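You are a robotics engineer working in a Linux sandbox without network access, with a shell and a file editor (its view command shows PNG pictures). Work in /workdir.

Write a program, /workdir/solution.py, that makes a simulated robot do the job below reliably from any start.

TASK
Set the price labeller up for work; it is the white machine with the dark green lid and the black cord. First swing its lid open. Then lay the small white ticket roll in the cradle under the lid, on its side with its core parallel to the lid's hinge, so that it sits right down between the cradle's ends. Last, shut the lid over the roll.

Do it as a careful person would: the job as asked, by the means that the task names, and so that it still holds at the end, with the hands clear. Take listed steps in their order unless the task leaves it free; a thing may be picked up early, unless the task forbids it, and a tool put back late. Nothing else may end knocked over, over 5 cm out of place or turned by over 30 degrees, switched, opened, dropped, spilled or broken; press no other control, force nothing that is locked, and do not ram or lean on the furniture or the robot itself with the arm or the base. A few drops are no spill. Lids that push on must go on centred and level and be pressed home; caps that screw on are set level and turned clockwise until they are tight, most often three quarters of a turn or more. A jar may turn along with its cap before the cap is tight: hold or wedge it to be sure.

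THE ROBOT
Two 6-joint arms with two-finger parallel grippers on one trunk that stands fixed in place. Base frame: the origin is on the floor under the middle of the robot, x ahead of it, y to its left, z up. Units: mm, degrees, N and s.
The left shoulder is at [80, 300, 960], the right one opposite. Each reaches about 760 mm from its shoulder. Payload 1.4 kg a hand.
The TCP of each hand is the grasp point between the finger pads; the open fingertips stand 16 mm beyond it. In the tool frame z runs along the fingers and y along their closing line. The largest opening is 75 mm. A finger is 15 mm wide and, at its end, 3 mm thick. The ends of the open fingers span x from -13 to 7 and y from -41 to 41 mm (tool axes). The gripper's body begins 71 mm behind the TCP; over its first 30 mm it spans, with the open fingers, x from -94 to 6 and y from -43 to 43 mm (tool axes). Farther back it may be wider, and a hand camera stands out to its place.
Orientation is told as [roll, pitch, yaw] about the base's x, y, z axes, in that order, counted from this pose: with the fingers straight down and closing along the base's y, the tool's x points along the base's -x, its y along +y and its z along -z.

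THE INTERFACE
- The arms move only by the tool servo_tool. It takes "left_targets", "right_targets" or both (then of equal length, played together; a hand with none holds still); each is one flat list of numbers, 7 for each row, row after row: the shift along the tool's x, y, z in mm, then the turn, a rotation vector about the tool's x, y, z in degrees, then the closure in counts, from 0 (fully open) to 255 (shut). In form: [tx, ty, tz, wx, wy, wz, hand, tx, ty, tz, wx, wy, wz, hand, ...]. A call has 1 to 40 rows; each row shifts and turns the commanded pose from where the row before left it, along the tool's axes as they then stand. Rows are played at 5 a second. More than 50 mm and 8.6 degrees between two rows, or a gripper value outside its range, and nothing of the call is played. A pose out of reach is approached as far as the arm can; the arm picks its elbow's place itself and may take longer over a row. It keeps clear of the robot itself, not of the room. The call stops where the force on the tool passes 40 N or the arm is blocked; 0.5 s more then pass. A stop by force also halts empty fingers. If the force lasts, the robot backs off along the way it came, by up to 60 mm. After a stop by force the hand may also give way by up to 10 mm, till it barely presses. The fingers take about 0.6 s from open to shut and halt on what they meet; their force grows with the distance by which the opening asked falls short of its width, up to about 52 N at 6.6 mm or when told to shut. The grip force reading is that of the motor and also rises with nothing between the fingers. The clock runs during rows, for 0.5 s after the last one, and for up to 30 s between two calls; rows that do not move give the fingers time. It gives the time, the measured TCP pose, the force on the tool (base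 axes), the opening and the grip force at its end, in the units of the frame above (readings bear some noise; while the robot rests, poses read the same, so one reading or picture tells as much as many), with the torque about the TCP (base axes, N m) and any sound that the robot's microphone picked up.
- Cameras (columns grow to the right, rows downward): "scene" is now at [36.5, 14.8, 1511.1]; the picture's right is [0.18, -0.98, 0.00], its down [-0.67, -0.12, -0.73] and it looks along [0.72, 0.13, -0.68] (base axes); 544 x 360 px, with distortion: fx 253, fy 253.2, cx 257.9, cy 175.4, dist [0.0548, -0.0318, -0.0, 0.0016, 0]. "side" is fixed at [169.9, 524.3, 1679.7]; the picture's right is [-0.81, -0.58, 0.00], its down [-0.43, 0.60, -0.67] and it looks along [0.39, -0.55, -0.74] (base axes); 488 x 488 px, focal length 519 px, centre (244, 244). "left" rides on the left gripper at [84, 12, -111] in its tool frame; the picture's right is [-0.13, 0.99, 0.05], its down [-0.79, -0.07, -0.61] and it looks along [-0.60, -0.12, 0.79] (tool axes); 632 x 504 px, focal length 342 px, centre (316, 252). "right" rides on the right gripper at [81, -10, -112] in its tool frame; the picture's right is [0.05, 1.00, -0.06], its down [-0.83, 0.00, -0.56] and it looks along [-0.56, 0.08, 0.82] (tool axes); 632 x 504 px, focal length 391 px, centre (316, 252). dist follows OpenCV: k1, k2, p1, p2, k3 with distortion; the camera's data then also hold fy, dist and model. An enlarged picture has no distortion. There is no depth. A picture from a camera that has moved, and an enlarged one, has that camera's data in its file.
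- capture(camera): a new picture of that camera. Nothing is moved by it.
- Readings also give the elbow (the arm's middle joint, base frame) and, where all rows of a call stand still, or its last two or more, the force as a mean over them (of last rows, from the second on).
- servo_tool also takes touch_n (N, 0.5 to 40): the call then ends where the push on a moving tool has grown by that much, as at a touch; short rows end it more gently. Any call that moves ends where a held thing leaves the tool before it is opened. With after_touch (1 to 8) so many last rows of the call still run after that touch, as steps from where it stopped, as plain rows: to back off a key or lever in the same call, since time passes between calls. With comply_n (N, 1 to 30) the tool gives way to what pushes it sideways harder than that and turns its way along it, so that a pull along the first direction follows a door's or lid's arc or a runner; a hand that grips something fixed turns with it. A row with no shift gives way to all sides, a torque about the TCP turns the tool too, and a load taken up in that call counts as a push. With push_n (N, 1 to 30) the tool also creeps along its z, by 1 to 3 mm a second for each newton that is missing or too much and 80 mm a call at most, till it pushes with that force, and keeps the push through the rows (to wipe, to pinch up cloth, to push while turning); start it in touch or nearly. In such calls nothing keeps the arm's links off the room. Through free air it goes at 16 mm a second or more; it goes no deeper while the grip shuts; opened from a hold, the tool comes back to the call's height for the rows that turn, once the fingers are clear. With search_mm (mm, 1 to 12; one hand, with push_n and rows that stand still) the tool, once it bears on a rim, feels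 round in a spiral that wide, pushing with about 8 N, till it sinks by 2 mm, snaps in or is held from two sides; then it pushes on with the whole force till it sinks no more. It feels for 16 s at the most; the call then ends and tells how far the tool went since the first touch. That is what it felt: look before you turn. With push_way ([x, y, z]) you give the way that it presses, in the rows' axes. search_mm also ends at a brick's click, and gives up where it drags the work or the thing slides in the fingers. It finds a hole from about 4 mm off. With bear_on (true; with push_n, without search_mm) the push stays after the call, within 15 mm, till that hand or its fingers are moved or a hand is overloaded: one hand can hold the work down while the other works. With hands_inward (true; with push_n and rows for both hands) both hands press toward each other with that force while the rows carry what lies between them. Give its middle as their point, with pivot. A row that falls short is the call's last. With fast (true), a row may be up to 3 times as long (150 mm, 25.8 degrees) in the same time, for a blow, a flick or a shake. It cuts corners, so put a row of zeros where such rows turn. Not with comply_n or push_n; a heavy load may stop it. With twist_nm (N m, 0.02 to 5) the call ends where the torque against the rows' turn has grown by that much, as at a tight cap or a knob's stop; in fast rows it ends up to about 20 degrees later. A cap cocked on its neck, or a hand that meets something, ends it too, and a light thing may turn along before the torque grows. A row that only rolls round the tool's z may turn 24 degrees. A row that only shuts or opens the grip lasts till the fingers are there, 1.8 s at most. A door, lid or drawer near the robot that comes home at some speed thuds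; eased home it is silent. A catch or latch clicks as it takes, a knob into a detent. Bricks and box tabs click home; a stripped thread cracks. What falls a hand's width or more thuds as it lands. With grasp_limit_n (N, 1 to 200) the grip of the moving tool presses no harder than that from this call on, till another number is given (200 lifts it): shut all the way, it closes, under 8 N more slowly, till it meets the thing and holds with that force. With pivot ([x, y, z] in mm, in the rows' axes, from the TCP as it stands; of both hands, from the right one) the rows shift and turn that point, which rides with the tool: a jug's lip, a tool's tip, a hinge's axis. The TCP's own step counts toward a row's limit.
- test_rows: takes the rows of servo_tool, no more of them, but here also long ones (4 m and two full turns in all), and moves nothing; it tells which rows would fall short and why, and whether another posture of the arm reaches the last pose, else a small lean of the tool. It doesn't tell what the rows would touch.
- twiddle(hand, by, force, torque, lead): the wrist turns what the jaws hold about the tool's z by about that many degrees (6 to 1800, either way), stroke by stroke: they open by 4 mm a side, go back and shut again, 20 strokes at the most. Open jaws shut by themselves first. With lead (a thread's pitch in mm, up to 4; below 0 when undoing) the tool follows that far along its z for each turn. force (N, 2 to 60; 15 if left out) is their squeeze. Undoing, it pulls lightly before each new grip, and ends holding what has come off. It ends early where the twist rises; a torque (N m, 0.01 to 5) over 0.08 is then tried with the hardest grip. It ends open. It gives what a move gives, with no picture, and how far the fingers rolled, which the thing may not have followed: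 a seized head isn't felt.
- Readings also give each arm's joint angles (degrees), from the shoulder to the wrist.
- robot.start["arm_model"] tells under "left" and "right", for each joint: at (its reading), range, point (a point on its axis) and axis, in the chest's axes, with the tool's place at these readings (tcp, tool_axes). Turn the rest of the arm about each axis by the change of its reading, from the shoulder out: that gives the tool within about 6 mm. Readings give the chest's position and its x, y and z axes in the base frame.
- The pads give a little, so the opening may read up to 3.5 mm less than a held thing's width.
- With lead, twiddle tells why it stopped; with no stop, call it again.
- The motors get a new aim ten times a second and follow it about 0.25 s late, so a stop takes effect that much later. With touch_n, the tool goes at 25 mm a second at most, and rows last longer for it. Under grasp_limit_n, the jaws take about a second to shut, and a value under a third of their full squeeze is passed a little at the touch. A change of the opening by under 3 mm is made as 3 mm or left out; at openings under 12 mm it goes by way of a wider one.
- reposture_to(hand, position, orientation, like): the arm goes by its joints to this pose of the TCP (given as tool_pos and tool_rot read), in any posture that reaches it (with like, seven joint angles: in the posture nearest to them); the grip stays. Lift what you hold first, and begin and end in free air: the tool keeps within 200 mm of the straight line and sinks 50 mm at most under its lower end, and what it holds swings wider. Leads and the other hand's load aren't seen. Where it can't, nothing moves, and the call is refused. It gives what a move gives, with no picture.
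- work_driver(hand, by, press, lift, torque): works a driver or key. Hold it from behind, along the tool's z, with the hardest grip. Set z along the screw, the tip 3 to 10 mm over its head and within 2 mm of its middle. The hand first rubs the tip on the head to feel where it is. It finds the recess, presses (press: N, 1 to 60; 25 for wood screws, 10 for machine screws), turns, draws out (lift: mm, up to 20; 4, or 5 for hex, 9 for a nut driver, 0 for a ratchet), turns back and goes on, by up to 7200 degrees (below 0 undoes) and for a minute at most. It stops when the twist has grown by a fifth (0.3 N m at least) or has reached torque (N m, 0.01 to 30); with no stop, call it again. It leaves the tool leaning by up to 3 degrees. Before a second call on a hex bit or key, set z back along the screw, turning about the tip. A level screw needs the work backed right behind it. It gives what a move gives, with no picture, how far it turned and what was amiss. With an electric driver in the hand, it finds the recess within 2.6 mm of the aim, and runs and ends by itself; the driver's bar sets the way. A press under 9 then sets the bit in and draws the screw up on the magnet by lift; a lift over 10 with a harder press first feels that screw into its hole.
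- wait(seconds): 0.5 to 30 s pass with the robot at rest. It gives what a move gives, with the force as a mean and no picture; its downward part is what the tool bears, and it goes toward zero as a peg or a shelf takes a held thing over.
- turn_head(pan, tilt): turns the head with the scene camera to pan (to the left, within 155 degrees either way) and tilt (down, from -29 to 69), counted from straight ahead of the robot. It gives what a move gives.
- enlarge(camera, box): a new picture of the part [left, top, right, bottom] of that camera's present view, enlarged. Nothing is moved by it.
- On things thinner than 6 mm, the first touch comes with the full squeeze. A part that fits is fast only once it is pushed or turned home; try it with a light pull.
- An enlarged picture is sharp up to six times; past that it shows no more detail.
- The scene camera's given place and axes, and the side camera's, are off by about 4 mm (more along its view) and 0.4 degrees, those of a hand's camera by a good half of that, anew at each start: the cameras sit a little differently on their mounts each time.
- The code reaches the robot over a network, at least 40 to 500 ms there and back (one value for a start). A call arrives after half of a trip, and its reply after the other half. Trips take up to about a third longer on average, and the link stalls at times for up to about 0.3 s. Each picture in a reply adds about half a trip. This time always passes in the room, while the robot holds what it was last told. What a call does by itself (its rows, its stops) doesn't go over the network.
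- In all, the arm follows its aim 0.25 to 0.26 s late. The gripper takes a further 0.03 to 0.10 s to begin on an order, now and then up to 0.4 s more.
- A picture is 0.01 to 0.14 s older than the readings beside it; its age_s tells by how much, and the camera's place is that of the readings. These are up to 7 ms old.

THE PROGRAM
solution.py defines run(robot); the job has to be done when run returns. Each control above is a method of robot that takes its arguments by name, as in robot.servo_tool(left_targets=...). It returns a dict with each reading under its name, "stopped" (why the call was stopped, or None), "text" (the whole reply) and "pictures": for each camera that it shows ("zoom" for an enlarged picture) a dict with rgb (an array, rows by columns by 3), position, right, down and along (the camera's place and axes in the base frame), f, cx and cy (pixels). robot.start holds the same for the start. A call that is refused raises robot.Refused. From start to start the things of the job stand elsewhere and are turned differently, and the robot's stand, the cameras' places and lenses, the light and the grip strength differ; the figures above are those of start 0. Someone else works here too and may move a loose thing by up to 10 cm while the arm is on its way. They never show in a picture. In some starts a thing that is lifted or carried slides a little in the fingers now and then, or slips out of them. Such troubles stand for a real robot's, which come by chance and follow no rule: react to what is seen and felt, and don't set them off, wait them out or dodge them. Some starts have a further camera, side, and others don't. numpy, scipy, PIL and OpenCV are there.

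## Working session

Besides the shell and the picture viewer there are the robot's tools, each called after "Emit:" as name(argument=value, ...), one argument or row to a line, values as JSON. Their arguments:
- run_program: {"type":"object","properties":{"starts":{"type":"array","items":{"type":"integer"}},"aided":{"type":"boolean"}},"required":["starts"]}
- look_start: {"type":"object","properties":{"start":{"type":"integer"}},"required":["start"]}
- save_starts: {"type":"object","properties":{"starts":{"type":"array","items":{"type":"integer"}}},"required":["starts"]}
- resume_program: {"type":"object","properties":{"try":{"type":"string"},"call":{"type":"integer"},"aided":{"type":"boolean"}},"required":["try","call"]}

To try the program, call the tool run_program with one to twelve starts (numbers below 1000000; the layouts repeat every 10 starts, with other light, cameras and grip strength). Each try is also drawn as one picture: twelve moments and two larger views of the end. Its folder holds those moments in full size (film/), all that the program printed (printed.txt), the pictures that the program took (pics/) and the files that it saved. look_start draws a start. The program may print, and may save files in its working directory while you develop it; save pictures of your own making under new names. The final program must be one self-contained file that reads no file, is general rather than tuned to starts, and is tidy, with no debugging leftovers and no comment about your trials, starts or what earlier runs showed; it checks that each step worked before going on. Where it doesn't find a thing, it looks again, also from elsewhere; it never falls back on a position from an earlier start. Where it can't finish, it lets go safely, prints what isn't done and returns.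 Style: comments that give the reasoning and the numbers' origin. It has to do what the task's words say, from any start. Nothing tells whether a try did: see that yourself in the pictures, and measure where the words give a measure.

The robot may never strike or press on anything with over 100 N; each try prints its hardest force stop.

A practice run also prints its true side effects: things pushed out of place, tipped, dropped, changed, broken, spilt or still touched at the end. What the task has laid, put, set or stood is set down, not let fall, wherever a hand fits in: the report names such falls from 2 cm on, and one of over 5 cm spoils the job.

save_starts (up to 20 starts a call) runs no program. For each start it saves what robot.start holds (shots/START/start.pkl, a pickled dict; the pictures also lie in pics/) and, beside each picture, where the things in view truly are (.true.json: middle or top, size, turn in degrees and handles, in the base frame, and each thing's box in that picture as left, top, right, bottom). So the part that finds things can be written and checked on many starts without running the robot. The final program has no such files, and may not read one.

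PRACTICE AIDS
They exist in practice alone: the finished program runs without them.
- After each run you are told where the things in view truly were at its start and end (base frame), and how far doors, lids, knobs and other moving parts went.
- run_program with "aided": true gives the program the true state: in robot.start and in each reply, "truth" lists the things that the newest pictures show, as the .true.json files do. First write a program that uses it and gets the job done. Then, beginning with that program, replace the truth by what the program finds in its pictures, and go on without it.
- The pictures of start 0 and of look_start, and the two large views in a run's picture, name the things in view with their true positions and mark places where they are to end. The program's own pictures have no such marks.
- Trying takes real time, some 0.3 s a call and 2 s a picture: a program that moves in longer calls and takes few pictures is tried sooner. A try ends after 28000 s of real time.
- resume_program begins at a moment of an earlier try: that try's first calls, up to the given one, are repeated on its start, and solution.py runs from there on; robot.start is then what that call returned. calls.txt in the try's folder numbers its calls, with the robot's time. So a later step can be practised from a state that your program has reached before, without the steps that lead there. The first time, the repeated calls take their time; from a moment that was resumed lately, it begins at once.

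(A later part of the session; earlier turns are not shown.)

View /workdir/tmp/z.png

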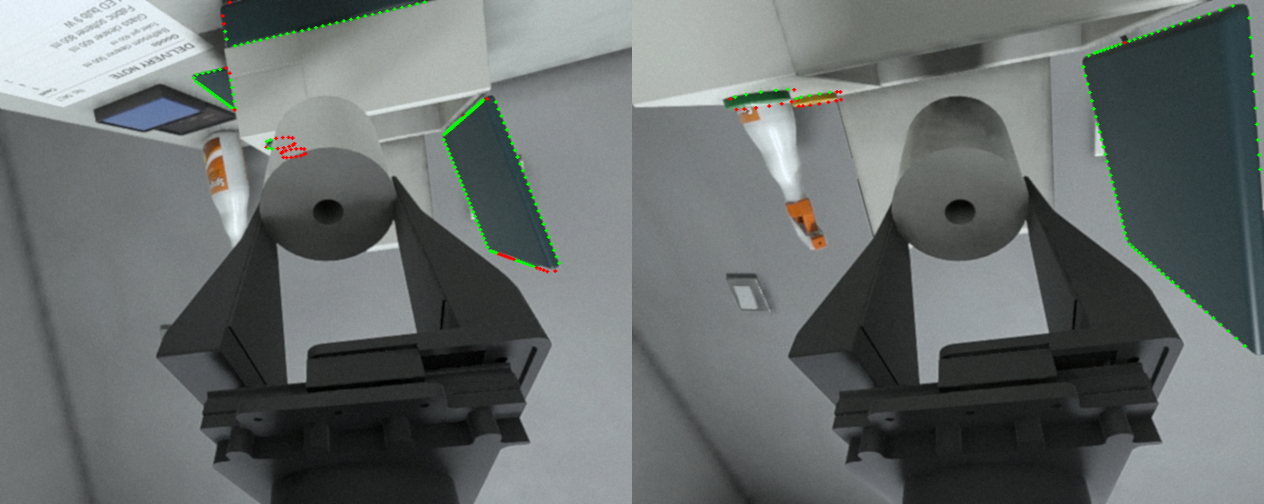

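```bash
cd /workdir && wc -l src/*.py dev/*.py && cat src/a_base.py src/b_vision.py
```

```text
   65 src/a_base.py
  344 src/b_vision.py
  207 src/c_arm.py
   90 src/d_head.py
  398 src/e_job.py
   35 dev/fitmodel.py
   31 dev/hooks.py
   92 dev/kin.py
    9 dev/mont.py
   24 dev/p1.py
   17 dev/p2.py
   31 dev/p3.py
   37 dev/p4.py
   24 dev/p5.py
   21 dev/p6.py
   38 dev/p7.py
   15 dev/p8.py
   30 dev/s.py
   21 dev/t.py
   10 dev/vis.py
 1539 total
import contextlib
import itertools

import cv2
import numpy as np
from scipy.ndimage import map_coordinates
from scipy.spatial.transform import Rotation

X, Y, Z = np.eye(3)


class Unfinished(Exception):
    """The job can't go on; the message says why."""


class Missed(Exception):
    """One attempt at a step went wrong; a fresh look and another attempt may do it."""


# ------------------------------------------------------------------ geometry

def spin(vector):
    """Rotation matrix of a rotation vector in degrees."""
    return cv2.Rodrigues(np.radians(np.asarray(vector, float)))[0]


def spin_of(matrix):
    return Rotation.from_matrix(matrix).as_rotvec(degrees=True)


def unit(vectors):
    return vectors / np.maximum(np.linalg.norm(vectors, axis=-1, keepdims=True), 1e-9)


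def bearing(vector):
    return float(np.degrees(np.arctan2(vector[1], vector[0])))


class Pose:
    """A place p (mm) and axes R (columns); a * b is b, given in a, seen from outside a."""

    def __init__(self, p=(0, 0, 0), R=np.eye(3)):
        self.p, self.R = np.array(p, float), R

    def __mul__(self, other):
        return Pose(self.out(other.p), self.R @ other.R)

    def inverse(self):
        return Pose(-self.p @ self.R, self.R.T)

    def out(self, points):
        return np.asarray(points, float) @ self.R.T + self.p

    def into(self, points):
        return (np.asarray(points, float) - self.p) @ self.R

    def shifted(self, shift):
        return Pose(self.p + shift, self.R)

    def gap(self, other):
        """Shift (mm) and turn (degrees) that lead to the other pose, in the outer axes."""
        return np.r_[other.p - self.p, spin_of(other.R @ self.R.T)]

    def moved(self, gap):
        return Pose(self.p + gap[:3], spin(gap[3:6]) @ self.R)


# ------------------------------------------------------------------ the two things' shapes
# Both are found by laying their outline on a picture's edges. An outline is a table with one
# row for each point: place (3), tangent (3), outward normal (3), sign (+1 where the picture
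# gets lighter along the normal, -1 darker, 0 either way) and 1 if it swings with the lid.

def outline_rows(points, tangents, normals, sign, swings=0):
    rows = np.empty((len(points), 11))
    rows[:, :3], rows[:, 3:6], rows[:, 6:9] = points, tangents, normals
    rows[:, 9], rows[:, 10] = sign, swings
    return rows


def circle_rows(centre, radius, count, sign):
    """A circle that lies square to z."""
    angles = np.arange(count) * 2 * np.pi / count
    normals = np.c_[np.cos(angles), np.sin(angles), np.zeros(count)]
    return outline_rows(centre + radius * normals, np.cross(Z, normals), normals, sign)


class Block:
    """A box with rounded edges, part of the labeller."""

    def __init__(self, x, y, z, radius=0.0, dark=False, swings=False):
        self.low, self.high = np.array([x, y, z], float).T
        self.radius, self.dark, self.swings = radius, dark, swings

    def corners(self, margin):
        return list(itertools.product(*zip(self.low - margin, self.high + margin)))

    def silhouette(self, eye, spacing):
        """Outline rows for the edges that have one face toward the eye and one away from it."""
        low, high = self.low + self.radius, self.high - self.radius
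        rows = []
        for k, si, sj in itertools.product(range(3), (-1, 1), (-1, 1)):
            i, j = (k + 1) % 3, (k + 2) % 3
            corner = low.copy()
            corner[i], corner[j] = (high if si > 0 else low)[i], (high if sj > 0 else low)[j]
            sight = eye - corner
            if sight[i] * si * sight[j] * sj < 0:
                normal = np.zeros(3)
                normal[i], normal[j] = si * abs(sight[j]), sj * abs(sight[i])
                normal, tangent, length = unit(normal), np.eye(3)[k], high[k] - low[k]
                count = max(1, round(length / spacing))
                along = (np.arange(count) + 0.5) * length / count
                points = corner + self.radius * normal + along[:, None] * tangent
                rows.append(outline_rows(points, tangent, normal, 0, self.swings))
        return np.vstack(rows)

    def distance(self, eye, rays):
        """How far along each ray the block is met; inf where it is missed."""
        rays = np.where(np.abs(rays) < 1e-9, 1e-9, rays)
        trim = 0.3 * self.radius  # a rounded corner lies (1 - 1/sqrt 2) radii inside each face
        a, b = (self.low + trim - eye) / rays, (self.high - trim - eye) / rays
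        enter, leave = np.minimum(a, b).max(1), np.maximum(a, b).min(1)
        return np.where((enter < leave) & (enter > 0), enter, np.inf)


class Labeller:
    """The machine's frame has its origin in the middle of the hinge, x along the hinge toward
    the display tower, y away from the lid's free edge and z up. The measures are the machine's
    own, triangulated from enlarged pictures."""

    FOOT, FLOOR, RIM = -105, -70, -5      # heights of the bench, the cradle and the bay's walls
    BAY_END = 53                          # the cradle runs from -53 to 53 along x
    CRADLE_Y = -65                        # midway between its two ribs, which lie 50 mm apart
    MIDDLE = (60, -87, 0)                 # over the middle of the plinth
    FULLY_OPEN = 105                      # degrees
    NEAR_WALLS = [
        Block((-60, -53), (-123, 2.5), (-70, -5), 1),                   # the cradle's near end
        Block((-60, 60), (-4.5, 2.5), (-70, -5), 1),                    # wall under the hinge
        Block((-60, 60), (-177, -123), (-70, -5)),                      # deck with the keys
    ]
    BLOCKS = NEAR_WALLS + [
        Block((53, 60), (-123, 2.5), (-70, -5), 1),                     # the cradle's far end
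        Block((66, 178), (-157, -19), (-70, 110), 6),                   # display tower
        Block((-60, 180), (-176.5, 3), (-101.5, -70), 5, dark=True),    # plinth
        Block((-44, 44), (-212.5, -177), (-64, -60), 0.5, dark=True),   # ticket tray
        Block((-59, 59), (-127.5, 2), (-4.5, 4), 2, dark=True, swings=True),       # lid
        Block((-20, 20), (-136.7, -118.3), (6, 18), 2, dark=True, swings=True),    # its tab
    ]
    SHADOW = Block((-53, 53), (-123, -4.5), (-70, -5.5), dark=True)     # the bay under a low lid
    SWATCHES = [Block((-60, -60), (-160, -15), z) for z in ((-94, -77), (-60, -15))]  # green, white
    KEYS, KEY_RADIUS = [(-30, -154, -1.5), (25, -154, -1.5)], 11.8
    GRAIN = 3.0      # mm: the finest detail that a coarse search has to keep
    CONTRAST = 0.5   # relative step in brightness that counts as a full edge

    def __init__(self, pose, angle=0.0):
        self.pose, self.angle = pose, angle

    def moved(self, gap):
        return Labeller(self.pose.moved(gap), self.angle + gap[6])

    def lid(self, angle):
        """The lid's frame, which is the machine's when it is shut."""
        return self.pose * Pose(R=spin(-angle * X))

    def crowds(self, points):
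        """Whether any point is within 10 mm of the box round the machine and its open lid."""
        local = self.pose.into(points)
        return ((local > (-70, -223, -200)) & (local < (190, 60, 145))).all(-1).any()

    def outline(self, eye, spacing=5):
        """The visible borders between the dark green and the light parts."""
        eye, swing = self.pose.into(eye), spin(-self.angle * X)
        blocks = self.BLOCKS + [self.SHADOW] * int(self.angle < 40)
        turns = [swing if block.swings else np.eye(3) for block in blocks]
        dark = np.array([block.dark for block in blocks] + [False], int)

        def first_met(points):
            rays = points - eye
            reach = [b.distance(eye @ t, rays @ t) for b, t in zip(blocks, turns)]
            reach = np.array(reach + [np.full(len(points), 1e6)])  # last: the light room
            return reach.argmin(0), reach.min(0)

        parts = [b.silhouette(eye @ t, spacing) for b, t in zip(self.BLOCKS, turns)]
        for part, turn in zip(parts, turns):
            part[:, :9] = (part[:, :9].reshape(-1, 3) @ turn.T).reshape(-1, 9)
        owner = np.repeat(np.arange(len(parts)), [len(part) for part in parts])
        rows = np.vstack(parts)
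        inner, outer = (first_met(rows[:, :3] + side * rows[:, 6:9])[0] for side in (-1.5, 1.5))
        rows[:, 9] = dark[inner] - dark[outer]
        rows = rows[(inner == owner) & (rows[:, 9] != 0)]

        keys = np.vstack([circle_rows(np.array(key), self.KEY_RADIUS, round(70 / spacing), 1)
                          for key in self.KEYS])
        keys[((eye - keys[:, :3]) * keys[:, 6:9]).sum(1) > 0, 2] = self.RIM  # near side: its foot
        return np.vstack([rows, keys[first_met(keys[:, :3])[1] > 0.995]])


class Roll:
    """The ticket roll; its frame is in its middle, with z along the core."""

    RADIUS, HALF, BORE = 28.0, 28.5, 6.0
    GRAIN = 1.5
    CONTRAST = 0.15  # white paper on a pale bench

    def __init__(self, pose):
        self.pose = pose

    def moved(self, gap):
        return Roll(self.pose.moved(gap))

    @property
    def core(self):
        return self.pose.R[:, 2]

    @property
    def upright(self):
        return abs(self.core[2]) > 0.9

    def extent(self, direction):
        """How far the roll stands out from its middle in that direction."""
        along = min(1, abs(self.core @ direction))
        return self.HALF * along + self.RADIUS * np.sqrt(1 - along ** 2)

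    def hull(self):
        rims = [circle_rows(end * (self.HALF + 2) * Z, self.RADIUS + 2, 16, 0) for end in (-1, 1)]
        return self.pose.out(np.vstack(rims)[:, :3])

    def outline(self, eye, spacing=5):
        eye = self.pose.into(eye)
        end = np.sign(eye[2]) * self.HALF * Z
        count = round(200 / spacing)
        # Paper is lighter or darker than the bench as the shadows fall; the bore is always dark.
        near = circle_rows(end, self.RADIUS, count, 0)
        far = circle_rows(-end, self.RADIUS, count, 0)
        facing = far[:, 6:9] @ eye > self.RADIUS
        rows = [far[facing]]
        if abs(unit(eye - end)[2]) > 0.2:
            rows += [near, circle_rows(end, self.BORE, count // 3, 1)]
        else:
            rows.append(near[facing])
        graze = np.degrees(np.arccos(min(1, self.RADIUS / np.hypot(eye[0], eye[1]))))
        heights = np.linspace(-0.9, 0.9, count // 4)[:, None] * end
        for side in (-graze, graze):
            normal = spin((bearing(eye) + side) * Z) @ X
            rows.append(outline_rows(self.RADIUS * normal + heights, Z, normal, 0))
        return np.vstack(rows)


# ------------------------------------------------------------------ pictures

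class View:
    """A picture with its camera, and the matching of outlines to it."""

    def __init__(self, picture):
        self.camera = Pose(picture["position"],
                           np.array([picture[axis] for axis in ("right", "down", "along")]).T)
        self.focal = np.array([picture["f"], picture.get("fy", picture["f"])])
        self.centre = np.array([picture["cx"], picture["cy"]])
        self.bend = picture.get("dist", (0, 0))[:2]
        self.rgb = np.asarray(picture["rgb"], np.float32) + 2
        self.grey = np.cbrt(np.prod(self.rgb, axis=2))  # this mean makes the coloured keys dark
        self.size = np.array(self.grey.shape[::-1])
        self.free = np.ones(self.grey.shape, np.uint8)
        self._slopes = {}

    def pixels(self, points):
        local = self.camera.into(points)
        flat = local[..., :2] / np.maximum(local[..., 2:], 1)
        square = np.minimum((flat ** 2).sum(-1, keepdims=True), 2)
        return flat * (1 + self.bend[0] * square + self.bend[1] * square ** 2) * self.focal \
            + self.centre

    def scale(self, point):
        """Pixels to the millimetre at that point."""
        return self.focal[0] / max(self.camera.into(point)[2], 50)

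    def at_height(self, point, height):
        """The point at that height that is seen in the same place."""
        ray = point - self.camera.p
        return self.camera.p + ray * (height - self.camera.p[2]) / ray[2]

    def covered(self, corners):
        """The pixels that a convex body covers."""
        hull = cv2.convexHull(np.clip(self.pixels(corners), -3000, 3000).astype(np.int32))
        return cv2.fillConvexPoly(np.zeros_like(self.free), hull, 1) > 0

    def hide(self, corners):
        self.free[self.covered(corners)] = 0
        self._slopes.clear()

    def shows(self, pixels):
        u, v = np.clip(pixels, 0, self.size - 1).astype(int).T
        return ((pixels > 2) & (pixels < self.size - 3)).all(-1) & (self.free[v, u] > 0)

    def slopes(self, shrink):
        """The brightness gradient, scaled to read about the relative step across an edge."""
        if shrink not in self._slopes:
            width, height = self.size // shrink
            grey, free = (cv2.resize(layer[:height * shrink, :width * shrink], (width, height),
                                     interpolation=cv2.INTER_AREA)
                          for layer in (self.grey, self.free))
            grey = cv2.GaussianBlur(grey, (0, 0), 1.0)
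            gain = 0.4 * free / (cv2.GaussianBlur(grey, (0, 0), 6.0) + 10)
            self._slopes[shrink] = [cv2.Sobel(grey, cv2.CV_32F, 1 - k, k) * gain for k in (0, 1)]
        return self._slopes[shrink]

    def trace(self, thing, spacing=5):
        """A thing's outline: its rows, their places in the room, pixels and picture normals."""
        rows = thing.outline(self.camera.p, spacing)
        rows = rows[self.camera.into(thing.pose.out(rows[:, :3]))[:, 2] > 20]
        points = thing.pose.out(rows[:, :3])
        pixels = self.pixels(points)
        along, outward = (self.pixels(points + 0.2 * rows[:, k:k + 3] @ thing.pose.R.T) - pixels
                          for k in (3, 6))
        normals = unit(along[:, ::-1] * (1, -1))
        normals *= np.where((normals * outward).sum(1) < 0, -1, 1)[:, None]
        return rows, points, pixels, normals

    def slide(self, thing, reach):
        """Slide the outline up to reach (mm) over the picture: best score, and the thing there."""
        rows, points, pixels, normals = self.trace(thing, spacing=8)
        if len(rows) < 20:
            return 0.0, thing
        middle = points.mean(0)
        scale = self.scale(middle)
        shrink = max(1, round(thing.GRAIN * scale))
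        span = int(reach * scale / shrink) + 1
        du, dv = (np.pad(slope / thing.CONTRAST, 2 * span) for slope in self.slopes(shrink))
        cells = np.floor(pixels / shrink).astype(int) + span
        near = ((cells >= 0) & (cells < self.size // shrink + 2 * span)).all(1)
        score = np.zeros((2 * span + 1, 2 * span + 1))
        for (u, v), normal, sign in zip(cells[near], normals[near], rows[near, 9]):
            window = np.s_[v:v + 2 * span + 1, u:u + 2 * span + 1]
            across = du[window] * normal[0] + dv[window] * normal[1]
            along = du[window] * normal[1] - dv[window] * normal[0]
            # Print and clutter have slopes every way: only those square to the outline count.
            score += np.clip((sign * across if sign else np.abs(across)) - np.abs(along), -0.3, 1)
        v, u = np.unravel_index(score.argmax(), score.shape)
        shift = self.camera.R[:, :2] @ (np.array([u, v]) - span) * shrink / scale
        return score.max() / len(rows), thing.moved(np.r_[shift, np.zeros(4)])

    def edges(self, thing, reach):
        """For each outline point in view, how far off (px) the best edge within reach lies;
        nan where there is none."""
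        traced = self.trace(thing)
        rows, points, pixels, normals = (part[self.shows(traced[2])] for part in traced)
        steps = np.arange(-reach - 1, reach + 1.1, 0.5)
        # Pixel k covers k to k + 1, so its middle is at k + 0.5.
        probes = pixels[:, None] + steps[:, None] * normals[:, None] - 0.5
        du, dv = (map_coordinates(slope, [probes[..., 1], probes[..., 0]], order=1)
                  for slope in self.slopes(1))
        across = du * normals[:, :1] + dv * normals[:, 1:]
        along = du * normals[:, 1:] - dv * normals[:, :1]
        across = np.where(rows[:, 9:10] == 0, np.abs(across), rows[:, 9:10] * across)
        before, here, after = across[:, :-4], across[:, 2:-2], across[:, 4:]
        crest = (here >= across[:, 1:-3]) & (here >= across[:, 3:-1]) \
            & (here > 0.15 * thing.CONTRAST) & (here > 1.5 * np.abs(along[:, 2:-2]))
        worth = crest * np.minimum(here, thing.CONTRAST) / (1 + (steps[2:-2] / reach) ** 2)
        best = np.arange(len(rows)), worth.argmax(1)
        curve = np.maximum(2 * here[best] - before[best] - after[best], 1e-6)
        misses = steps[2:-2][best[1]] + np.clip((after[best] - before[best]) / (2 * curve), -1, 1)
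        return rows, points, normals, np.where(crest[best], misses, np.nan)

    def fit(self, thing, doubt):
        """Pull the outline onto the edges by robust least squares. doubt tells how far the guess
        may be off in x, y, z (mm), about them and in the lid's angle (degrees). Gives the share
        of the outline that ends on an edge, and the fitted thing."""
        gone, stiffness = np.zeros(7), 1 / np.square(doubt)
        widest = max(3, round(2.5 * thing.GRAIN * self.scale(thing.pose.p)))
        for reach in np.geomspace(widest, 2, 7).round():
            rows, points, normals, misses = self.edges(thing, reach)
            found = ~np.isnan(misses)
            if found.sum() < 20:
                return 0.0, thing
            rows, points, normals, misses = (a[found] for a in (rows, points, normals, misses))
            lever = np.radians(points - thing.pose.p)
            motions = [X, Y, Z] + [np.cross(axis, lever) for axis in (X, Y, Z)]
            motions.append(np.cross(-thing.pose.R[:, 0], lever) * rows[:, 10:])
            pixels = self.pixels(points)
            effect = np.array([((self.pixels(points + 0.1 * motion) - pixels) * normals).sum(1)
                               for motion in motions]).T / 0.1
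            step = np.zeros(7)
            for width in np.geomspace(reach, max(0.7, reach / 6), 4):
                weighted = effect.T / (1 + ((misses - effect @ step) / width) ** 2) ** 2
                step = np.linalg.solve(weighted @ effect + np.diag(stiffness),
                                       weighted @ misses - stiffness * gone)
            thing, gone = thing.moved(step), gone + step
        misses = self.edges(thing, 2)[3]
        return (np.abs(misses) < 1.3).sum() / max(len(misses), 40), thing

    def find(self, guesses, reach, doubt, tries=3):
        """The best fit that any of the guesses leads to, with its share."""
        slid = sorted((self.slide(guess, reach) for guess in guesses), key=lambda s: -s[0])
        return max((self.fit(thing, doubt) for _, thing in slid[:tries]), key=lambda s: s[0])

    def lid_angle(self, machine):
        """The angle, to about 3 degrees, at which the lid covers most of what is as green as the
        plinth. Edges alone would take the shadow under a half open lid for a shut one."""
        red, green, blue = np.log(cv2.GaussianBlur(self.rgb, (0, 0), 1.0)).transpose(2, 0, 1)
        tint = (green + blue) / 2 - red
        plinth, wall = (np.median(tint[self.covered(machine.pose.out(patch.corners(0)))])
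                        for patch in Labeller.SWATCHES)
        vote = np.clip((tint - wall) / (plinth - wall), 0, 1) - 0.5

        def score(angle):
            plate, tab = (self.covered(machine.lid(angle).out(block.corners(0)))
                          for block in Labeller.BLOCKS if block.swings)
            return vote[plate | tab].sum()

        return max(range(0, Labeller.FULLY_OPEN + 1, 3), key=score)
```

```bash
cd /workdir && cat src/c_arm.py src/d_head.py
```

```text
# ------------------------------------------------------------------ arms

AHEAD = np.array([-Z, Y, X]).T  # tool axes with the fingers along x and the camera underneath
TIP, FINGER_EDGE = 16, 7        # the fingers end at tool z = 16; their straight edge is at x = 7
WIDEST = 75
HAND_CORNERS = [(x, side * y, z) for side in (-1, 1) for x, y, z in (
    (7, 41, 16), (7, 66, -71), (-94, 66, -71), (111, 25, -125))]  # fingers, body and camera
SHORTFALL = 10                  # mm by which a pose may be out of reach and still be made do with


def pointing(heading, pitch, roll=0):
    """Tool axes for fingers that point along heading and pitch degrees below level."""
    return spin(heading * Z) @ spin(pitch * Y) @ spin(roll * X) @ AHEAD


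class Arm:
    """One arm. Its joints are counted here as heading, three pitches, wrist yaw and roll, so
    that both arms share one model; the lengths are those of robot.start["arm_model"]."""

    UPPER, FORE, FORE_RISE, WRIST = 264, 245, 60, 74
    HAND = np.array([44, 0, 166.4])  # wrist centre to TCP, tool axes
    SPAN = 515.5                     # shoulder to wrist as far as the controller straightens it
    # N m per radian, from the force readings against each joint's lag behind its command.
    STIFFNESS = np.array([80, 80, 80, 10, 10, 10])

    def __init__(self, robot, side):
        self.robot, self.side = robot, side
        self.mirror = 1 if side == "left" else -1
        self.base = np.array(robot.start["chest position"]) + (60, 300 * self.mirror, 0)
        self.error = np.zeros(6)  # true joint angles less the read ones, learnt by camera
        self.note(robot.start)
        self.opening = WIDEST
        self.command, self.adrift = self.reading, False
        # At rest the hand is over everything low on the bench and out of the head's view. The
        # wrist can't keep the fingers straight down for more than a short rise.
        self.rest = Pose(self.base + (370, 120 if side == "left" else 0, 90), pointing(0, 50))
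        self.way_out = [Pose(self.pose.p + 70 * Z, pointing(0, 85))]

    # ---- kinematics

    def forward(self, q):
        upper = spin(q[0] * Z) @ spin(q[1] * Y)
        fore = upper @ spin((q[2] - 90) * Y)
        wrist = fore @ spin(q[3] * Y)
        tool = wrist @ spin(q[4] * Z) @ spin(q[5] * X) @ AHEAD
        return Pose(self.base + spin(q[0] * Z) @ (20 * X) + upper @ (self.UPPER * Z)
                    + fore @ (self.FORE, 0, self.FORE_RISE) + wrist @ (self.WRIST * X)
                    + tool @ self.HAND, tool)

    def inverse(self, pose):
        """The elbow-up joint angles for a pose and the reach to spare in mm, below 0 if it is out
        of reach. A degree short of a wrist joint's end counts as 4 mm, its way at the fingers."""
        centre = pose.out(-self.HAND) - self.base
        heading = bearing(centre)
        wrist = spin(-heading * Z) @ pose.R @ AHEAD.T
        pitch = np.arctan2(-wrist[2, 0], wrist[0, 0])
        yaw = np.degrees(np.arcsin(np.clip(wrist[1, 0], -1, 1)))
        roll = np.degrees(np.arctan2(-wrist[1, 2], wrist[1, 1]))
        out = np.hypot(centre[0], centre[1]) - 20 - self.WRIST * np.cos(pitch)
        up = centre[2] + self.WRIST * np.sin(pitch)
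        a, b, span = self.UPPER, np.hypot(self.FORE, self.FORE_RISE), np.hypot(out, up)
        bend = np.arccos(np.clip((span ** 2 - a ** 2 - b ** 2) / (2 * a * b), -1, 1))
        shoulder = np.arctan2(out, up) - np.arctan2(b * np.sin(bend), a + b * np.cos(bend))
        elbow = bend + np.arctan2(self.FORE_RISE, self.FORE)
        q = np.r_[heading, np.degrees([shoulder, elbow, pitch - shoulder - elbow + np.pi / 2]),
                  yaw, roll]
        return q, min(self.SPAN - span, *(4 * ((88, 88, 118) - np.abs(q - self.error)[3:])))

    def spare(self, *poses):
        return min(self.inverse(pose)[1] for pose in poses)

    def lead(self, q, force, torque=np.zeros(3)):
        """How far the soft joints' commands must lie beyond q for the TCP to push with that force
        (N) and torque (N m): about 14 mm a newton when the arm is stretched."""
        here = self.forward(q)
        rates = np.array([here.gap(self.forward(q + 0.01 * joint)) / 0.01 for joint in np.eye(6)])
        torques = np.degrees(rates[:, :3] / 1000) @ force + rates[:, 3:] @ torque
        return np.degrees(torques / self.STIFFNESS)

    # ---- readings

    def note(self, reply):
        self.reply = reply
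        turn = Rotation.from_euler("xyz", reply[f"{self.side}_tool_rot"], degrees=True)
        self.reading = Pose(reply[f"{self.side}_tool_pos"], turn.as_matrix() @ pointing(0, 90))
        q, m = reply[f"{self.side}_joint angles"], self.mirror
        self.motors = np.array([-m * q[0], q[1], q[3], q[4], m * (q[5] - 90), -m * q[6]])
        self.width = reply[f"{self.side}_gripper_width"]

    @property
    def angles(self):
        return self.motors + self.error

    @property
    def pose(self):
        return self.forward(self.angles)

    def body(self):
        """Corners of the two fingers and the gripper's body in the tool frame, 3 mm oversize."""
        half = self.width / 2
        fingers = [[(x, side * (half + y), z)
                    for z, xs, ys in ((TIP + 3, (-16, 10), (-3, 7)), (-75, (-97, 10), (-3, 32)))
                    for x in xs for y in ys] for side in (-1, 1)]
        rail = max(46, half + 30)
        return fingers + [list(itertools.product((-97, 10), (-rail, rail), (-101, -66)))]

    def view(self):
        """A picture from the hand's camera, placed by the corrected joints, less the fingers."""
        view = View(self.robot.capture(camera=self.side)["pictures"][self.side])
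        view.camera = self.pose * self.reading.inverse() * view.camera
        for corners in self.body():
            view.hide(self.pose.out(corners))
        return view

    def calibrate(self, seen, true_axes):
        """Blame the wrist joints, which have most of the play, for a thing's being seen turned
        from its true axes. Gives the thing's pose as seen with the corrected joints."""
        tool = self.pose
        true_tool = true_axes @ seen.R.T @ tool.R
        wrist_centre = tool.out(-self.HAND)
        change = self.inverse(Pose(wrist_centre + true_tool @ self.HAND, true_tool))[0] \
            - self.inverse(tool)[0]
        self.error[3:] = np.clip(self.error[3:] + (change[1:4].sum(), *change[4:]), -8, 8)
        return self.pose * tool.inverse() * seen

    # ---- motion

    @property
    def aim(self):
        """The commanded joint angles."""
        return self.inverse(self.command)[0] + self.error

    def play(self, waypoints, stride=35, **options):
        """Command the joints through the waypoints, at stride mm a row. False if stopped."""
        poses, start = [], self.aim - self.error
        for q in waypoints:
            end = q - self.error
            trail = [self.forward(start + (end - start) * t) for t in np.linspace(0, 1, 9)]
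            gaps = 8 * np.array([a.gap(b) for a, b in zip(trail, trail[1:])])
            count = int(max(np.linalg.norm(gaps[:, :3], axis=1).max() / stride,
                            np.linalg.norm(gaps[:, 3:], axis=1).max() / min(7, stride / 3))) + 1
            poses += [self.forward(start + (end - start) * (k + 1) / count) for k in range(count)]
            start = end
        for first in range(0, len(poses), 40):
            rows = []
            for pose in poses[first:first + 40]:
                step = self.command.inverse() * pose
                rows += [*step.p, *spin_of(step.R), 255 * (1 - self.opening / WIDEST)]
                self.command = pose
            targets = {f"{self.side}_targets": [float(number) for number in rows]}
            self.note(self.robot.servo_tool(**targets, **options))
            # After a stop, or a row that fell short, the controller goes on from where the arm
            # was just then, which the reading at the call's end tells only roughly.
            if self.reply["stopped"] or "approached as far" in self.reply["text"]:
                self.command, self.adrift = self.reading, True
                return False
        return True

    def reachable(self, pose):
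        """The pose, drawn toward the shoulder by what reach it lacks."""
        outward = unit((pose.out(-self.HAND) - self.base) * (1, 1, 0))
        return pose.shifted(1.2 * min(0, self.spare(pose)) * outward)

    def solve(self, pose):
        if self.spare(pose) < -SHORTFALL:
            raise Missed(f"the {self.side} arm can't reach there")
        return self.inverse(self.reachable(pose))[0]

    def move(self, *poses, stride=35, push=None):
        """Go through the poses, and bear on the last with the force push (N)."""
        waypoints = [self.solve(pose) for pose in poses]
        if push is not None:
            waypoints.append(waypoints[-1] + self.lead(waypoints[-1], push))
        if not self.play(waypoints, stride):
            raise Missed(self.reply["stopped"] or f"the {self.side} arm fell short")

    def settle(self, pose, within=2.0):
        """Friction leaves the tool up to a centimetre short: add what is missing to the command."""
        for _ in range(4):
            gap = self.pose.gap(pose)
            miss = np.linalg.norm(gap[:3])
            if miss > 25:
                raise Missed(f"something is in the {self.side} hand's way")
            if miss < within:
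                break
            self.move(self.forward(self.aim).moved(gap))

    def grip(self, opening, limit=200):
        self.opening = opening
        self.play([self.aim], grasp_limit_n=limit)

    def withdraw(self):
        """Go back the way that was noted, to the resting place, and make the command sure again."""
        way, self.way_out = self.way_out + [self.rest], []
        for _ in range(3):
            if self.play([self.inverse(self.reachable(pose))[0] for pose in way]):
                break
            way = way[np.argmin([np.linalg.norm(pose.p - self.pose.p) for pose in way]):]
        if self.adrift:
            pose = self.forward(self.solve(self.rest) - self.error)
            turn = Rotation.from_matrix(pose.R @ pointing(0, 90).T).as_euler("xyz", degrees=True)
            self.note(self.robot.reposture_to(
                hand=self.side, position=pose.p.tolist(), orientation=turn.tolist(),
                like=self.reply[f"{self.side}_joint angles"]))
            self.command, self.adrift = pose, False


# ------------------------------------------------------------------ the head's camera

class Head:
    """Finds the things with the scene camera: to about 10 mm, and their turn to a degree."""

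    def __init__(self, robot):
        self.robot = robot
        self.view = None

    def views(self):
        """The present view and then, as long as more are wanted, others with the head turned."""
        for pan in (None, 45, -30, 10):
            if pan is not None:
                self.robot.turn_head(pan=pan, tilt=45)
            self.view = View(self.robot.capture(camera="scene")["pictures"]["scene"])
            yield self.view

    def close_up(self, point, radius):
        view = self.view
        half = min(0.5, radius * view.scale(point) / view.size[1]) * view.size
        corner = np.clip(view.pixels(point) - half, 0, view.size - 2 * half)
        box = [int(number) for number in (*corner, *(corner + 2 * half))]
        return View(self.robot.enlarge(camera="scene", box=box)["pictures"]["zoom"])

    def find_machine(self):
        """The labeller and its lid's angle. The guesses cover the bench as far as the arms reach,
        with the hinge at the shoulders' height; the machine's size in the picture corrects it."""
        guesses = [Labeller(Pose((x, y, 960), spin(yaw * Z)), angle)
                   for x in (600, 760) for y in range(-150, 501, 130)
                   for yaw in range(-32, 25, 8) for angle in (5, Labeller.FULLY_OPEN)]
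        doubt = (30, 30, 15, 0.5, 0.5, 8, 10)
        for view in self.views():
            share, rough = view.find(guesses, 80, doubt)
            if share < 0.45:
                continue
            near = self.close_up(rough.pose.out((20, -90, -10)), 170)
            body = near.find([rough], 12, doubt)[1]
            angle = near.lid_angle(body)
            share, seen = near.find([Labeller(body.pose, max(0, angle + off))
                                     for off in (-3, 0, 3)], 5, doubt)
            if share > 0.5:
                level = spin(bearing(seen.pose.R[:, 0]) * Z)
                return Labeller(Pose(seen.pose.p, level), seen.angle)
        raise Unfinished("the labeller can't be seen")

    def find_roll(self, machine):
        """The roll on the bench, standing or lying."""
        height = machine.pose.p[2] + Labeller.FOOT + Roll.HALF
        ways = [np.eye(3)] + [pointing(heading, 0) for heading in range(0, 180, 15)]
        places = list(itertools.product(range(330, 900, 110), range(-400, 701, 125), [height]))
        for view in self.views():
            slid = [view.slide(Roll(Pose(place, way)), 70) for place in places for way in ways]
            spots = []
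            for _, rough in sorted(slid, key=lambda s: -s[0]):
                spot = view.at_height(rough.pose.p, height)
                if len(spots) < 4 and all(np.linalg.norm(spot - other) > 40 for other in spots):
                    spots.append(spot)
            for spot in spots:
                near = self.close_up(spot, 90)
                share, seen = near.find([Roll(Pose(spot, way)) for way in ways], 20,
                                        (15, 15, 5, 1, 1, 10, 1))
                if share > 0.7:
                    return Roll(Pose(view.at_height(seen.pose.p, height), seen.pose.R))
        raise Unfinished("the ticket roll can't be seen on the bench")

    def find_roll_in_bay(self, machine):
        """The roll in the open machine, in the machine's frame; None if the bay looks empty."""
        height = Labeller.FLOOR + Roll.RADIUS
        near = self.close_up(machine.pose.out((0, Labeller.CRADLE_Y, height + 20)), 85)
        for wall in Labeller.NEAR_WALLS:
            near.hide(machine.pose.out(wall.corners(1.5)))
        ways = [np.eye(3)] + [pointing(heading, 0) for heading in range(0, 180, 15)]
        guesses = [Roll(machine.pose * Pose((0, Labeller.CRADLE_Y, height), way)) for way in ways]
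        share, seen = near.find(guesses, 28, (10, 10, 3, 3, 3, 10, 1))
        place = near.at_height(seen.pose.p, machine.pose.p[2] + height)
        log('in bay',round(share,2),machine.pose.into(place),(seen.core@machine.pose.R).round(2).tolist())
        return Roll(machine.pose.inverse() * Pose(place, seen.pose.R)) if share > 0.6 else None

    def barest(self, spots):
        """The spot on the bench with the fewest edges round it in the last view."""
        strength = np.hypot(*self.view.slopes(1))
        patch = np.array(list(itertools.product(range(-60, 61, 4), range(-60, 61, 4), [0])))

        def clutter(spot):
            u, v = self.view.pixels(spot + patch).T
            return round((map_coordinates(strength, [v, u], order=1, cval=1) > 0.15).mean(), 2)

        return min(spots, key=clutter)
```

```bash
cd /workdir && sed -n 1,330p src/e_job.py
```

```text
# ------------------------------------------------------------------ plans

def tab_grip(machine, angle, height=13, depth=-10):
    """The tool along the hinge, its fingers either side of the lid's tab. At height 13 the inner
    finger rests on the lid, which keeps the outer one 5 mm over the keys. Level fingers reach
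    farthest; 6 degrees keep the hand's camera 20 mm off the bench."""
    return machine.lid(angle) * Pose((depth, -126, height), pointing(0, 6))


def before_lid(machine, angle):
    """Short of the machine, off the lid's outer face; the camera stays high over the bench."""
    return machine.lid(angle) * Pose((-110, -115, 65), pointing(0, 25))


def plan_laying(arm, machine, hold):
    """The cradle is too far off to be reached from above, so the fingers slant in over its near
    end. Gives the least way (mm) that the roll still has to sink when it is let go, and the
    tool's pose for that in the machine's frame. hold is the roll's pose in the tool."""
    best = np.inf, None
    for pitch in range(8, 41, 2):
        tool = pointing(0, pitch)
        roll = Roll(Pose(R=tool) * hold)
        if abs(roll.core[2]) > 0.51:  # as long as it is thick, it would stand up from 45 degrees
            continue
        play, slope = Labeller.BAY_END - roll.extent(X) - 4, np.radians(pitch)
        for x in np.linspace(-play, play, 12) - roll.pose.p[0]:
            on_rim = Labeller.RIM + FINGER_EDGE / np.cos(slope) \
                - (x + Labeller.BAY_END) * np.tan(slope)
            on_floor = Labeller.FLOOR + roll.extent(Z) - roll.pose.p[2]
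            pose = Pose((x, Labeller.CRADLE_Y, max(on_rim, on_floor)), tool)
            sink = pose.p[2] + roll.pose.p[2] - Labeller.FLOOR - Roll.RADIUS
            if sink < best[0] and arm.spare(machine.pose * pose) > 1:
                best = sink, pose
    return best


def roll_hold(lean):
    """The roll's pose in the tool, its far end leaning away from the hand's camera. The pads'
    middles pinch it across its diameter: near its end, where that lets it dip into the cradle."""
    depth = 8 if abs(lean) < 20 else 18
    return Pose((0, 0, TIP - 7), spin(-lean * Y)) * Pose((Roll.HALF - depth) * Z)


def hover(grip, height=55):
    """Over a grip and back from it, so that the hand's camera has the roll in the middle."""
    return grip.shifted(height * (Z - grip.R[:, 2] * (1, 1, 0)))


def plan_grips(arm, machine, roll):
    """The ways to take the roll from the bench, one for each lean of the roll from the fingers'
    line, as (what it would have to sink in the cradle, tool pose), best first."""
    if roll.upright:
        leans, ways = (0, 10, -35, -50), [pointing(heading, 90) for heading in range(0, 360, 10)]
    else:
        leans, ways = (38, 60, 85), [pointing(bearing(end * roll.core), 0) for end in (-1, 1)]
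    grips = []
    for lean in leans:
        hold, fit = roll_hold(lean), []
        for tool in (Pose(roll.pose.p, way) * hold.inverse() for way in ways):
            spare = arm.spare(tool, hover(tool))
            if spare > 3 and not machine.crowds(tool.out(HAND_CORNERS)):
                fit.append((min(spare, 25) - 0.1 * np.abs(arm.solve(tool)[4:]).sum(), tool))
        if fit:
            grips.append((plan_laying(arm, machine, hold)[0], max(fit, key=lambda f: f[0])[1]))
    return sorted(grips, key=lambda grip: grip[0])


def drawn_nearer(machine, distance):
    """Where a pull on the tray leaves the machine. It acts 111 mm beside the middle of the feet,
    which stand 150 mm from that middle, so the machine turns by 111 / 150^2 radians a mm."""
    middle = Pose(Labeller.MIDDLE)
    slide = Pose(-distance * X, spin(-np.degrees(distance * 111 / 150 ** 2) * Z))
    return Labeller(machine.pose * middle * slide * middle.inverse(), machine.angle)


# ------------------------------------------------------------------ the job

class Job:
    """The left hand works, as the hinge is on its side; the right one only helps it to reach."""

    def __init__(self, robot):
        self.head, self.arm, self.helper = Head(robot), Arm(robot, "left"), Arm(robot, "right")
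        self.machine = None  # as the head saw it last
        self.hold = None     # the roll's pose in the tool while it is held
        self.aside = None    # and the tool's pose that sets it down on the bench again

    @property
    def bench(self):
        return self.machine.pose.p[2] + Labeller.FOOT

    @property
    def holding(self):
        return self.hold is not None and self.arm.opening == 0 and self.arm.width > 40

    def repeat(self, attempt, done, complaint, tries=4):
        """Make attempts, each followed by a clear look at the machine, until it is done."""
        for _ in range(tries):
            if done():
                return
            try:
                attempt()
            except Missed as reason:
                print(f"Looking again: {reason}.")
            self.let_go()
            self.machine = self.head.find_machine()
        if not done():
            raise Unfinished(complaint)

    def let_go(self):
        """Bring both hands to rest, empty."""
        if self.holding:
            self.arm.withdraw()
            with contextlib.suppress(Missed):
                self.put_roll_aside()
        self.hold = None
        for arm in (self.arm, self.helper):
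            if arm.way_out:
                if arm.opening == 0:
                    arm.play([arm.angles])  # take the strain off first, or the hand would spring
                    arm.grip(min(WIDEST, arm.width + 26))
                arm.withdraw()

    def overlook(self, back=0):
        """Go where the left hand's camera has the machine's whole front in view."""
        pose = self.machine.pose * Pose((-120 - back, -90, 75), pointing(0, 33))
        self.arm.way_out = [self.arm.reachable(pose)]
        self.arm.move(*self.arm.way_out, stride=25 if self.holding else 35)

    def sight_machine(self, arm, view):
        """The machine in this arm's own reckoning, which is up to 20 mm off the head's."""
        guesses = [self.machine.moved(np.r_[0, 0, 0, tilt, 0, 0, 0]) for tilt in (-4, 0, 4)]
        share, seen = view.find(guesses, 35, (30, 30, 30, 5, 5, 5, 3))
        log('sight',round(share,2),self.machine.pose.gap(seen.pose),round(seen.angle,1))
        if share < 0.4 or np.linalg.norm(self.machine.pose.gap(seen.pose)[3:]) > 10:
            raise Missed("the hand's camera doesn't show the machine where it was")
        seen = Labeller(arm.calibrate(seen.pose, self.machine.pose.R), self.machine.angle)
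        log('   ->',seen.pose.p,arm.error[3:])
        return seen

    # ---- reach

    def shortfall(self):
        """By how much the machine has to come nearer for the left hand to work at it."""
        arm = self.arm
        self.overlook()
        seen = self.sight_machine(arm, arm.view())
        for distance in range(0, 50, 2):
            machine = drawn_nearer(seen, distance)
            # An elbow that is all but straight can't steer a force, hence some reach to spare.
            if arm.spare(tab_grip(machine, 0)) > 2 \
                    and plan_laying(arm, machine, roll_hold(0))[0] < 18:
                break
        return distance

    def bring_within_reach(self):
        """The machine stands loose; it may be drawn nearer, but by less than 5 cm in all."""
        first = self.machine.pose.out(Labeller.MIDDLE)
        for _ in range(3):
            allowed = 42 - np.linalg.norm((self.machine.pose.out(Labeller.MIDDLE) - first)[:2])
            try:
                wanted = self.shortfall() if allowed > 8 else 0
                log('wanted',wanted,'allowed',allowed)
                if wanted == 0:
                    return
                self.arm.withdraw()
                self.pull_tray(min(wanted + 10, allowed))
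            except Missed as reason:
                print(f"Looking again: {reason}.")
            self.let_go()
            self.machine = self.head.find_machine()

    def pull_tray(self, distance):
        """Draw the machine by the outer half of its ticket tray, clear of the tear-off edge. The
        fingers' straight edge is toward the machine; 15 degrees keep the wrist off the bench."""
        def pinch_at(heading):
            return Pose((-34, -203, -62), pointing(heading, 15, 90))

        arm, heading = max((self.helper, 20), (self.arm, 0),
                           key=lambda way: way[0].spare(self.machine.pose * pinch_at(way[1])))
        pinch, look = pinch_at(heading), Pose((-125, -150, 15), pointing(heading + 18, 18, 90))
        before = pinch * Pose(-45 * Z)
        arm.opening = 34
        arm.way_out = [self.machine.pose * look.shifted(50 * Z)]
        arm.move(*arm.way_out, self.machine.pose * look)
        machine = self.sight_machine(arm, arm.view())
        arm.way_out.insert(0, machine.pose * before)
        arm.move(machine.pose * before)
        arm.settle(machine.pose * before, 4)
        arm.move(arm.forward(arm.aim) * Pose(45 * Z), stride=15)
        arm.grip(0, limit=20)  # a harder grip at this slant would lever the machine up
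        if not 2 < arm.width < 20:
            raise Missed("the fingers didn't find the ticket tray")
        drawn = drawn_nearer(machine, distance).pose
        arm.way_out = [drawn * before, drawn * before.shifted((-20, 0, 110))]
        # The feet let go at about 8 N.
        arm.move(drawn * machine.pose.inverse() * arm.pose, stride=8, push=-8 * drawn.R[:, 0])

    # ---- the lid

    def open_lid(self):
        arm, angle = self.arm, self.machine.angle
        arm.opening = 46  # 14 mm to spare on each side of the tab
        self.overlook()
        machine = self.sight_machine(arm, arm.view())
        depth = np.clip(arm.spare(tab_grip(machine, angle, depth=0)) - 7, -22, -8)
        log('depth',depth)
        over, grip = (tab_grip(machine, angle, height, depth) for height in (50, 13))
        arm.way_out = [over, before_lid(machine, angle)]
        if angle > 25:
            arm.move(arm.reachable(before_lid(machine, angle)))
        arm.move(arm.reachable(over))
        arm.move(grip, stride=15, push=-2 * machine.lid(angle).R[:, 2] * (angle < 6))
        arm.grip(0)
        if not 13 < arm.width < 25:
            raise Missed("the fingers didn't find the lid's tab")
        arm.way_out = [before_lid(machine, 0).shifted(80 * Z)]
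        if angle < 6:
            self.spring_catch(machine)
            angle = 10
        arc = np.linspace(angle, Labeller.FULLY_OPEN + 3, 10)
        arm.move(*(arm.reachable(tab_grip(machine, a, depth=depth)) for a in arc), stride=20)
        arm.way_out = [tab_grip(machine, arc[-1], 45, depth), before_lid(machine, arc[-1])]

    def spring_catch(self, machine):
        """Tug at the tab, harder each time, until it stays up. A plain lift of 15 N or more would
        tip the machine, so the pull leans over its feet and the wrist adds what twist the grip
        bears. The lift leaves the weight on the far feet, 0.1 m on: the lean is aimed at those."""
        arm, axes = self.arm, machine.pose.R
        q, height = arm.angles, arm.pose.p[2]

        def tug(force):
            return q + arm.lead(q, axes @ (-0.1, -0.25, 1) * force,
                                axes @ (-0.8, 0, -0.25 * 0.1 * force))

        for force in (8, 11, 13, 14.5, 16, 17.5, 19, 21):
            log('tug',force)
            arm.play([tug(force), tug(3)], stride=30)
            if arm.width < 10:
                raise Missed("the tab slipped from the fingers")
            if arm.pose.p[2] > height + 11:  # the arm itself gives by 1 mm a newton
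                return
        raise Missed("the lid's catch doesn't give")

    def shut_lid(self):
        """Push the lid over with the fingers' edge, beside the tab and well clear of the keys."""
        arm, angle = self.arm, self.machine.angle
        arm.opening = 10
        self.overlook()
        machine = self.sight_machine(arm, arm.view())
        depth = np.clip(arm.spare(tab_grip(machine, 0)) - 35, -55, -35)

        def on_lid(angle, height=12):
            return machine.lid(angle) * Pose((depth, -107, height), pointing(0, 10))

        arm.move(*map(arm.reachable, (before_lid(machine, angle), on_lid(angle, 45))))
        arm.move(*(on_lid(a) for a in np.linspace(angle, 0, 10)), stride=15, push=-4 * Z)
        arm.way_out = [on_lid(0, 60), before_lid(machine, 0)]
        q = arm.solve(on_lid(0))
        for force in (20, 25, 30):
            log('press',force)
            ran = arm.play([q + arm.lead(q, -f * Z) for f in (force, 4)], stride=45)
            if "click" in arm.reply["text"] or not ran:
                break

    # ---- the roll

    def sight_roll(self, roll):
        """The roll on the bench in the arm's own reckoning."""
        arm = self.arm
        share, seen = arm.view().find([roll], 35, (15, 15, 15, 4, 4, 8, 1))
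        log('sight roll',round(share,2),roll.pose.gap(seen.pose))
        if share < 0.55:
            raise Missed("the roll is no longer where it was")
        core = np.sign(seen.core[2]) * Z if roll.upright else unit(seen.core * (1, 1, 0))
        level = spin(np.degrees(np.cross(seen.core, core))) @ seen.pose.R
        return Roll(arm.calibrate(seen.pose, level))

    def sight_hold(self):
        """See how the roll sits in the fingers now; gives the picture with the roll left out."""
        arm = self.arm
        if not self.holding:
            raise Missed("the roll slipped from the fingers")
        view = arm.view()
        guesses = [Roll(arm.pose * Pose(shift * Z) * self.hold * Pose(R=spin(lean * Y)))
                   for shift in (0, 8) for lean in range(-30, 31, 10)]
        share, seen = view.find(guesses, 15, (8, 8, 8, 6, 6, 6, 1))
        log('hold',round(share,2),self.hold.gap(arm.pose.inverse() * seen.pose),arm.pose.into(seen.pose.p))
        if share > 0.55:
            self.hold = arm.pose.inverse() * seen.pose
        view.hide(Roll(arm.pose * self.hold).hull())
        return view

    def take_roll(self, roll, grip):
        """Pinch the roll and lift it. It is looked at twice on the way down, as it may be moved."""
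        arm, planned = self.arm, roll
        arm.opening = WIDEST
        arm.way_out = [hover(grip)]
        arm.move(hover(grip))
        for height in (28, 0):
            roll = self.sight_roll(roll)
            turn = 0 if roll.upright else bearing(roll.core) - bearing(planned.core)
            aim = Pose(roll.pose.p, spin(turn * Z)) * grip.shifted(-planned.pose.p)
            arm.move(hover(aim, height), stride=15)
            arm.way_out = [hover(aim)]
            arm.settle(hover(aim, height))
        arm.grip(0)
        if abs(arm.width - 2 * Roll.RADIUS) > 7:
            raise Missed("the fingers didn't close on the roll")
        self.hold = arm.pose.inverse() * roll.pose

        # Should it have to be put down again: 400 mm from the shoulder every grip is possible.
        spot = self.head.barest([(*(arm.base + spin(heading * Z) @ (400 * X))[:2], self.bench)
                                 for heading in (-15, -5, -25, -35)])
        turn = spin((bearing(spot - arm.base) - bearing(roll.pose.p - arm.base)) * Z)
        self.aside = Pose((*spot[:2], roll.pose.p[2]), turn) * aim.shifted(-roll.pose.p)
        arm.move(aim.shifted(20 * Z), stride=15)

    def put_roll_aside(self):
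        """Set the held roll down on a bare spot, the way up that it was taken."""
        arm = self.arm
        arm.way_out = [hover(self.aside)]
        arm.move(self.aside.shifted(25 * Z), stride=20)
        arm.move(self.aside.shifted(-3 * Z), stride=8, push=-2 * Z)
        arm.grip(WIDEST)

    def load_roll(self):
        roll = self.head.find_roll(self.machine)
        grips = plan_grips(self.arm, self.machine, roll)
```

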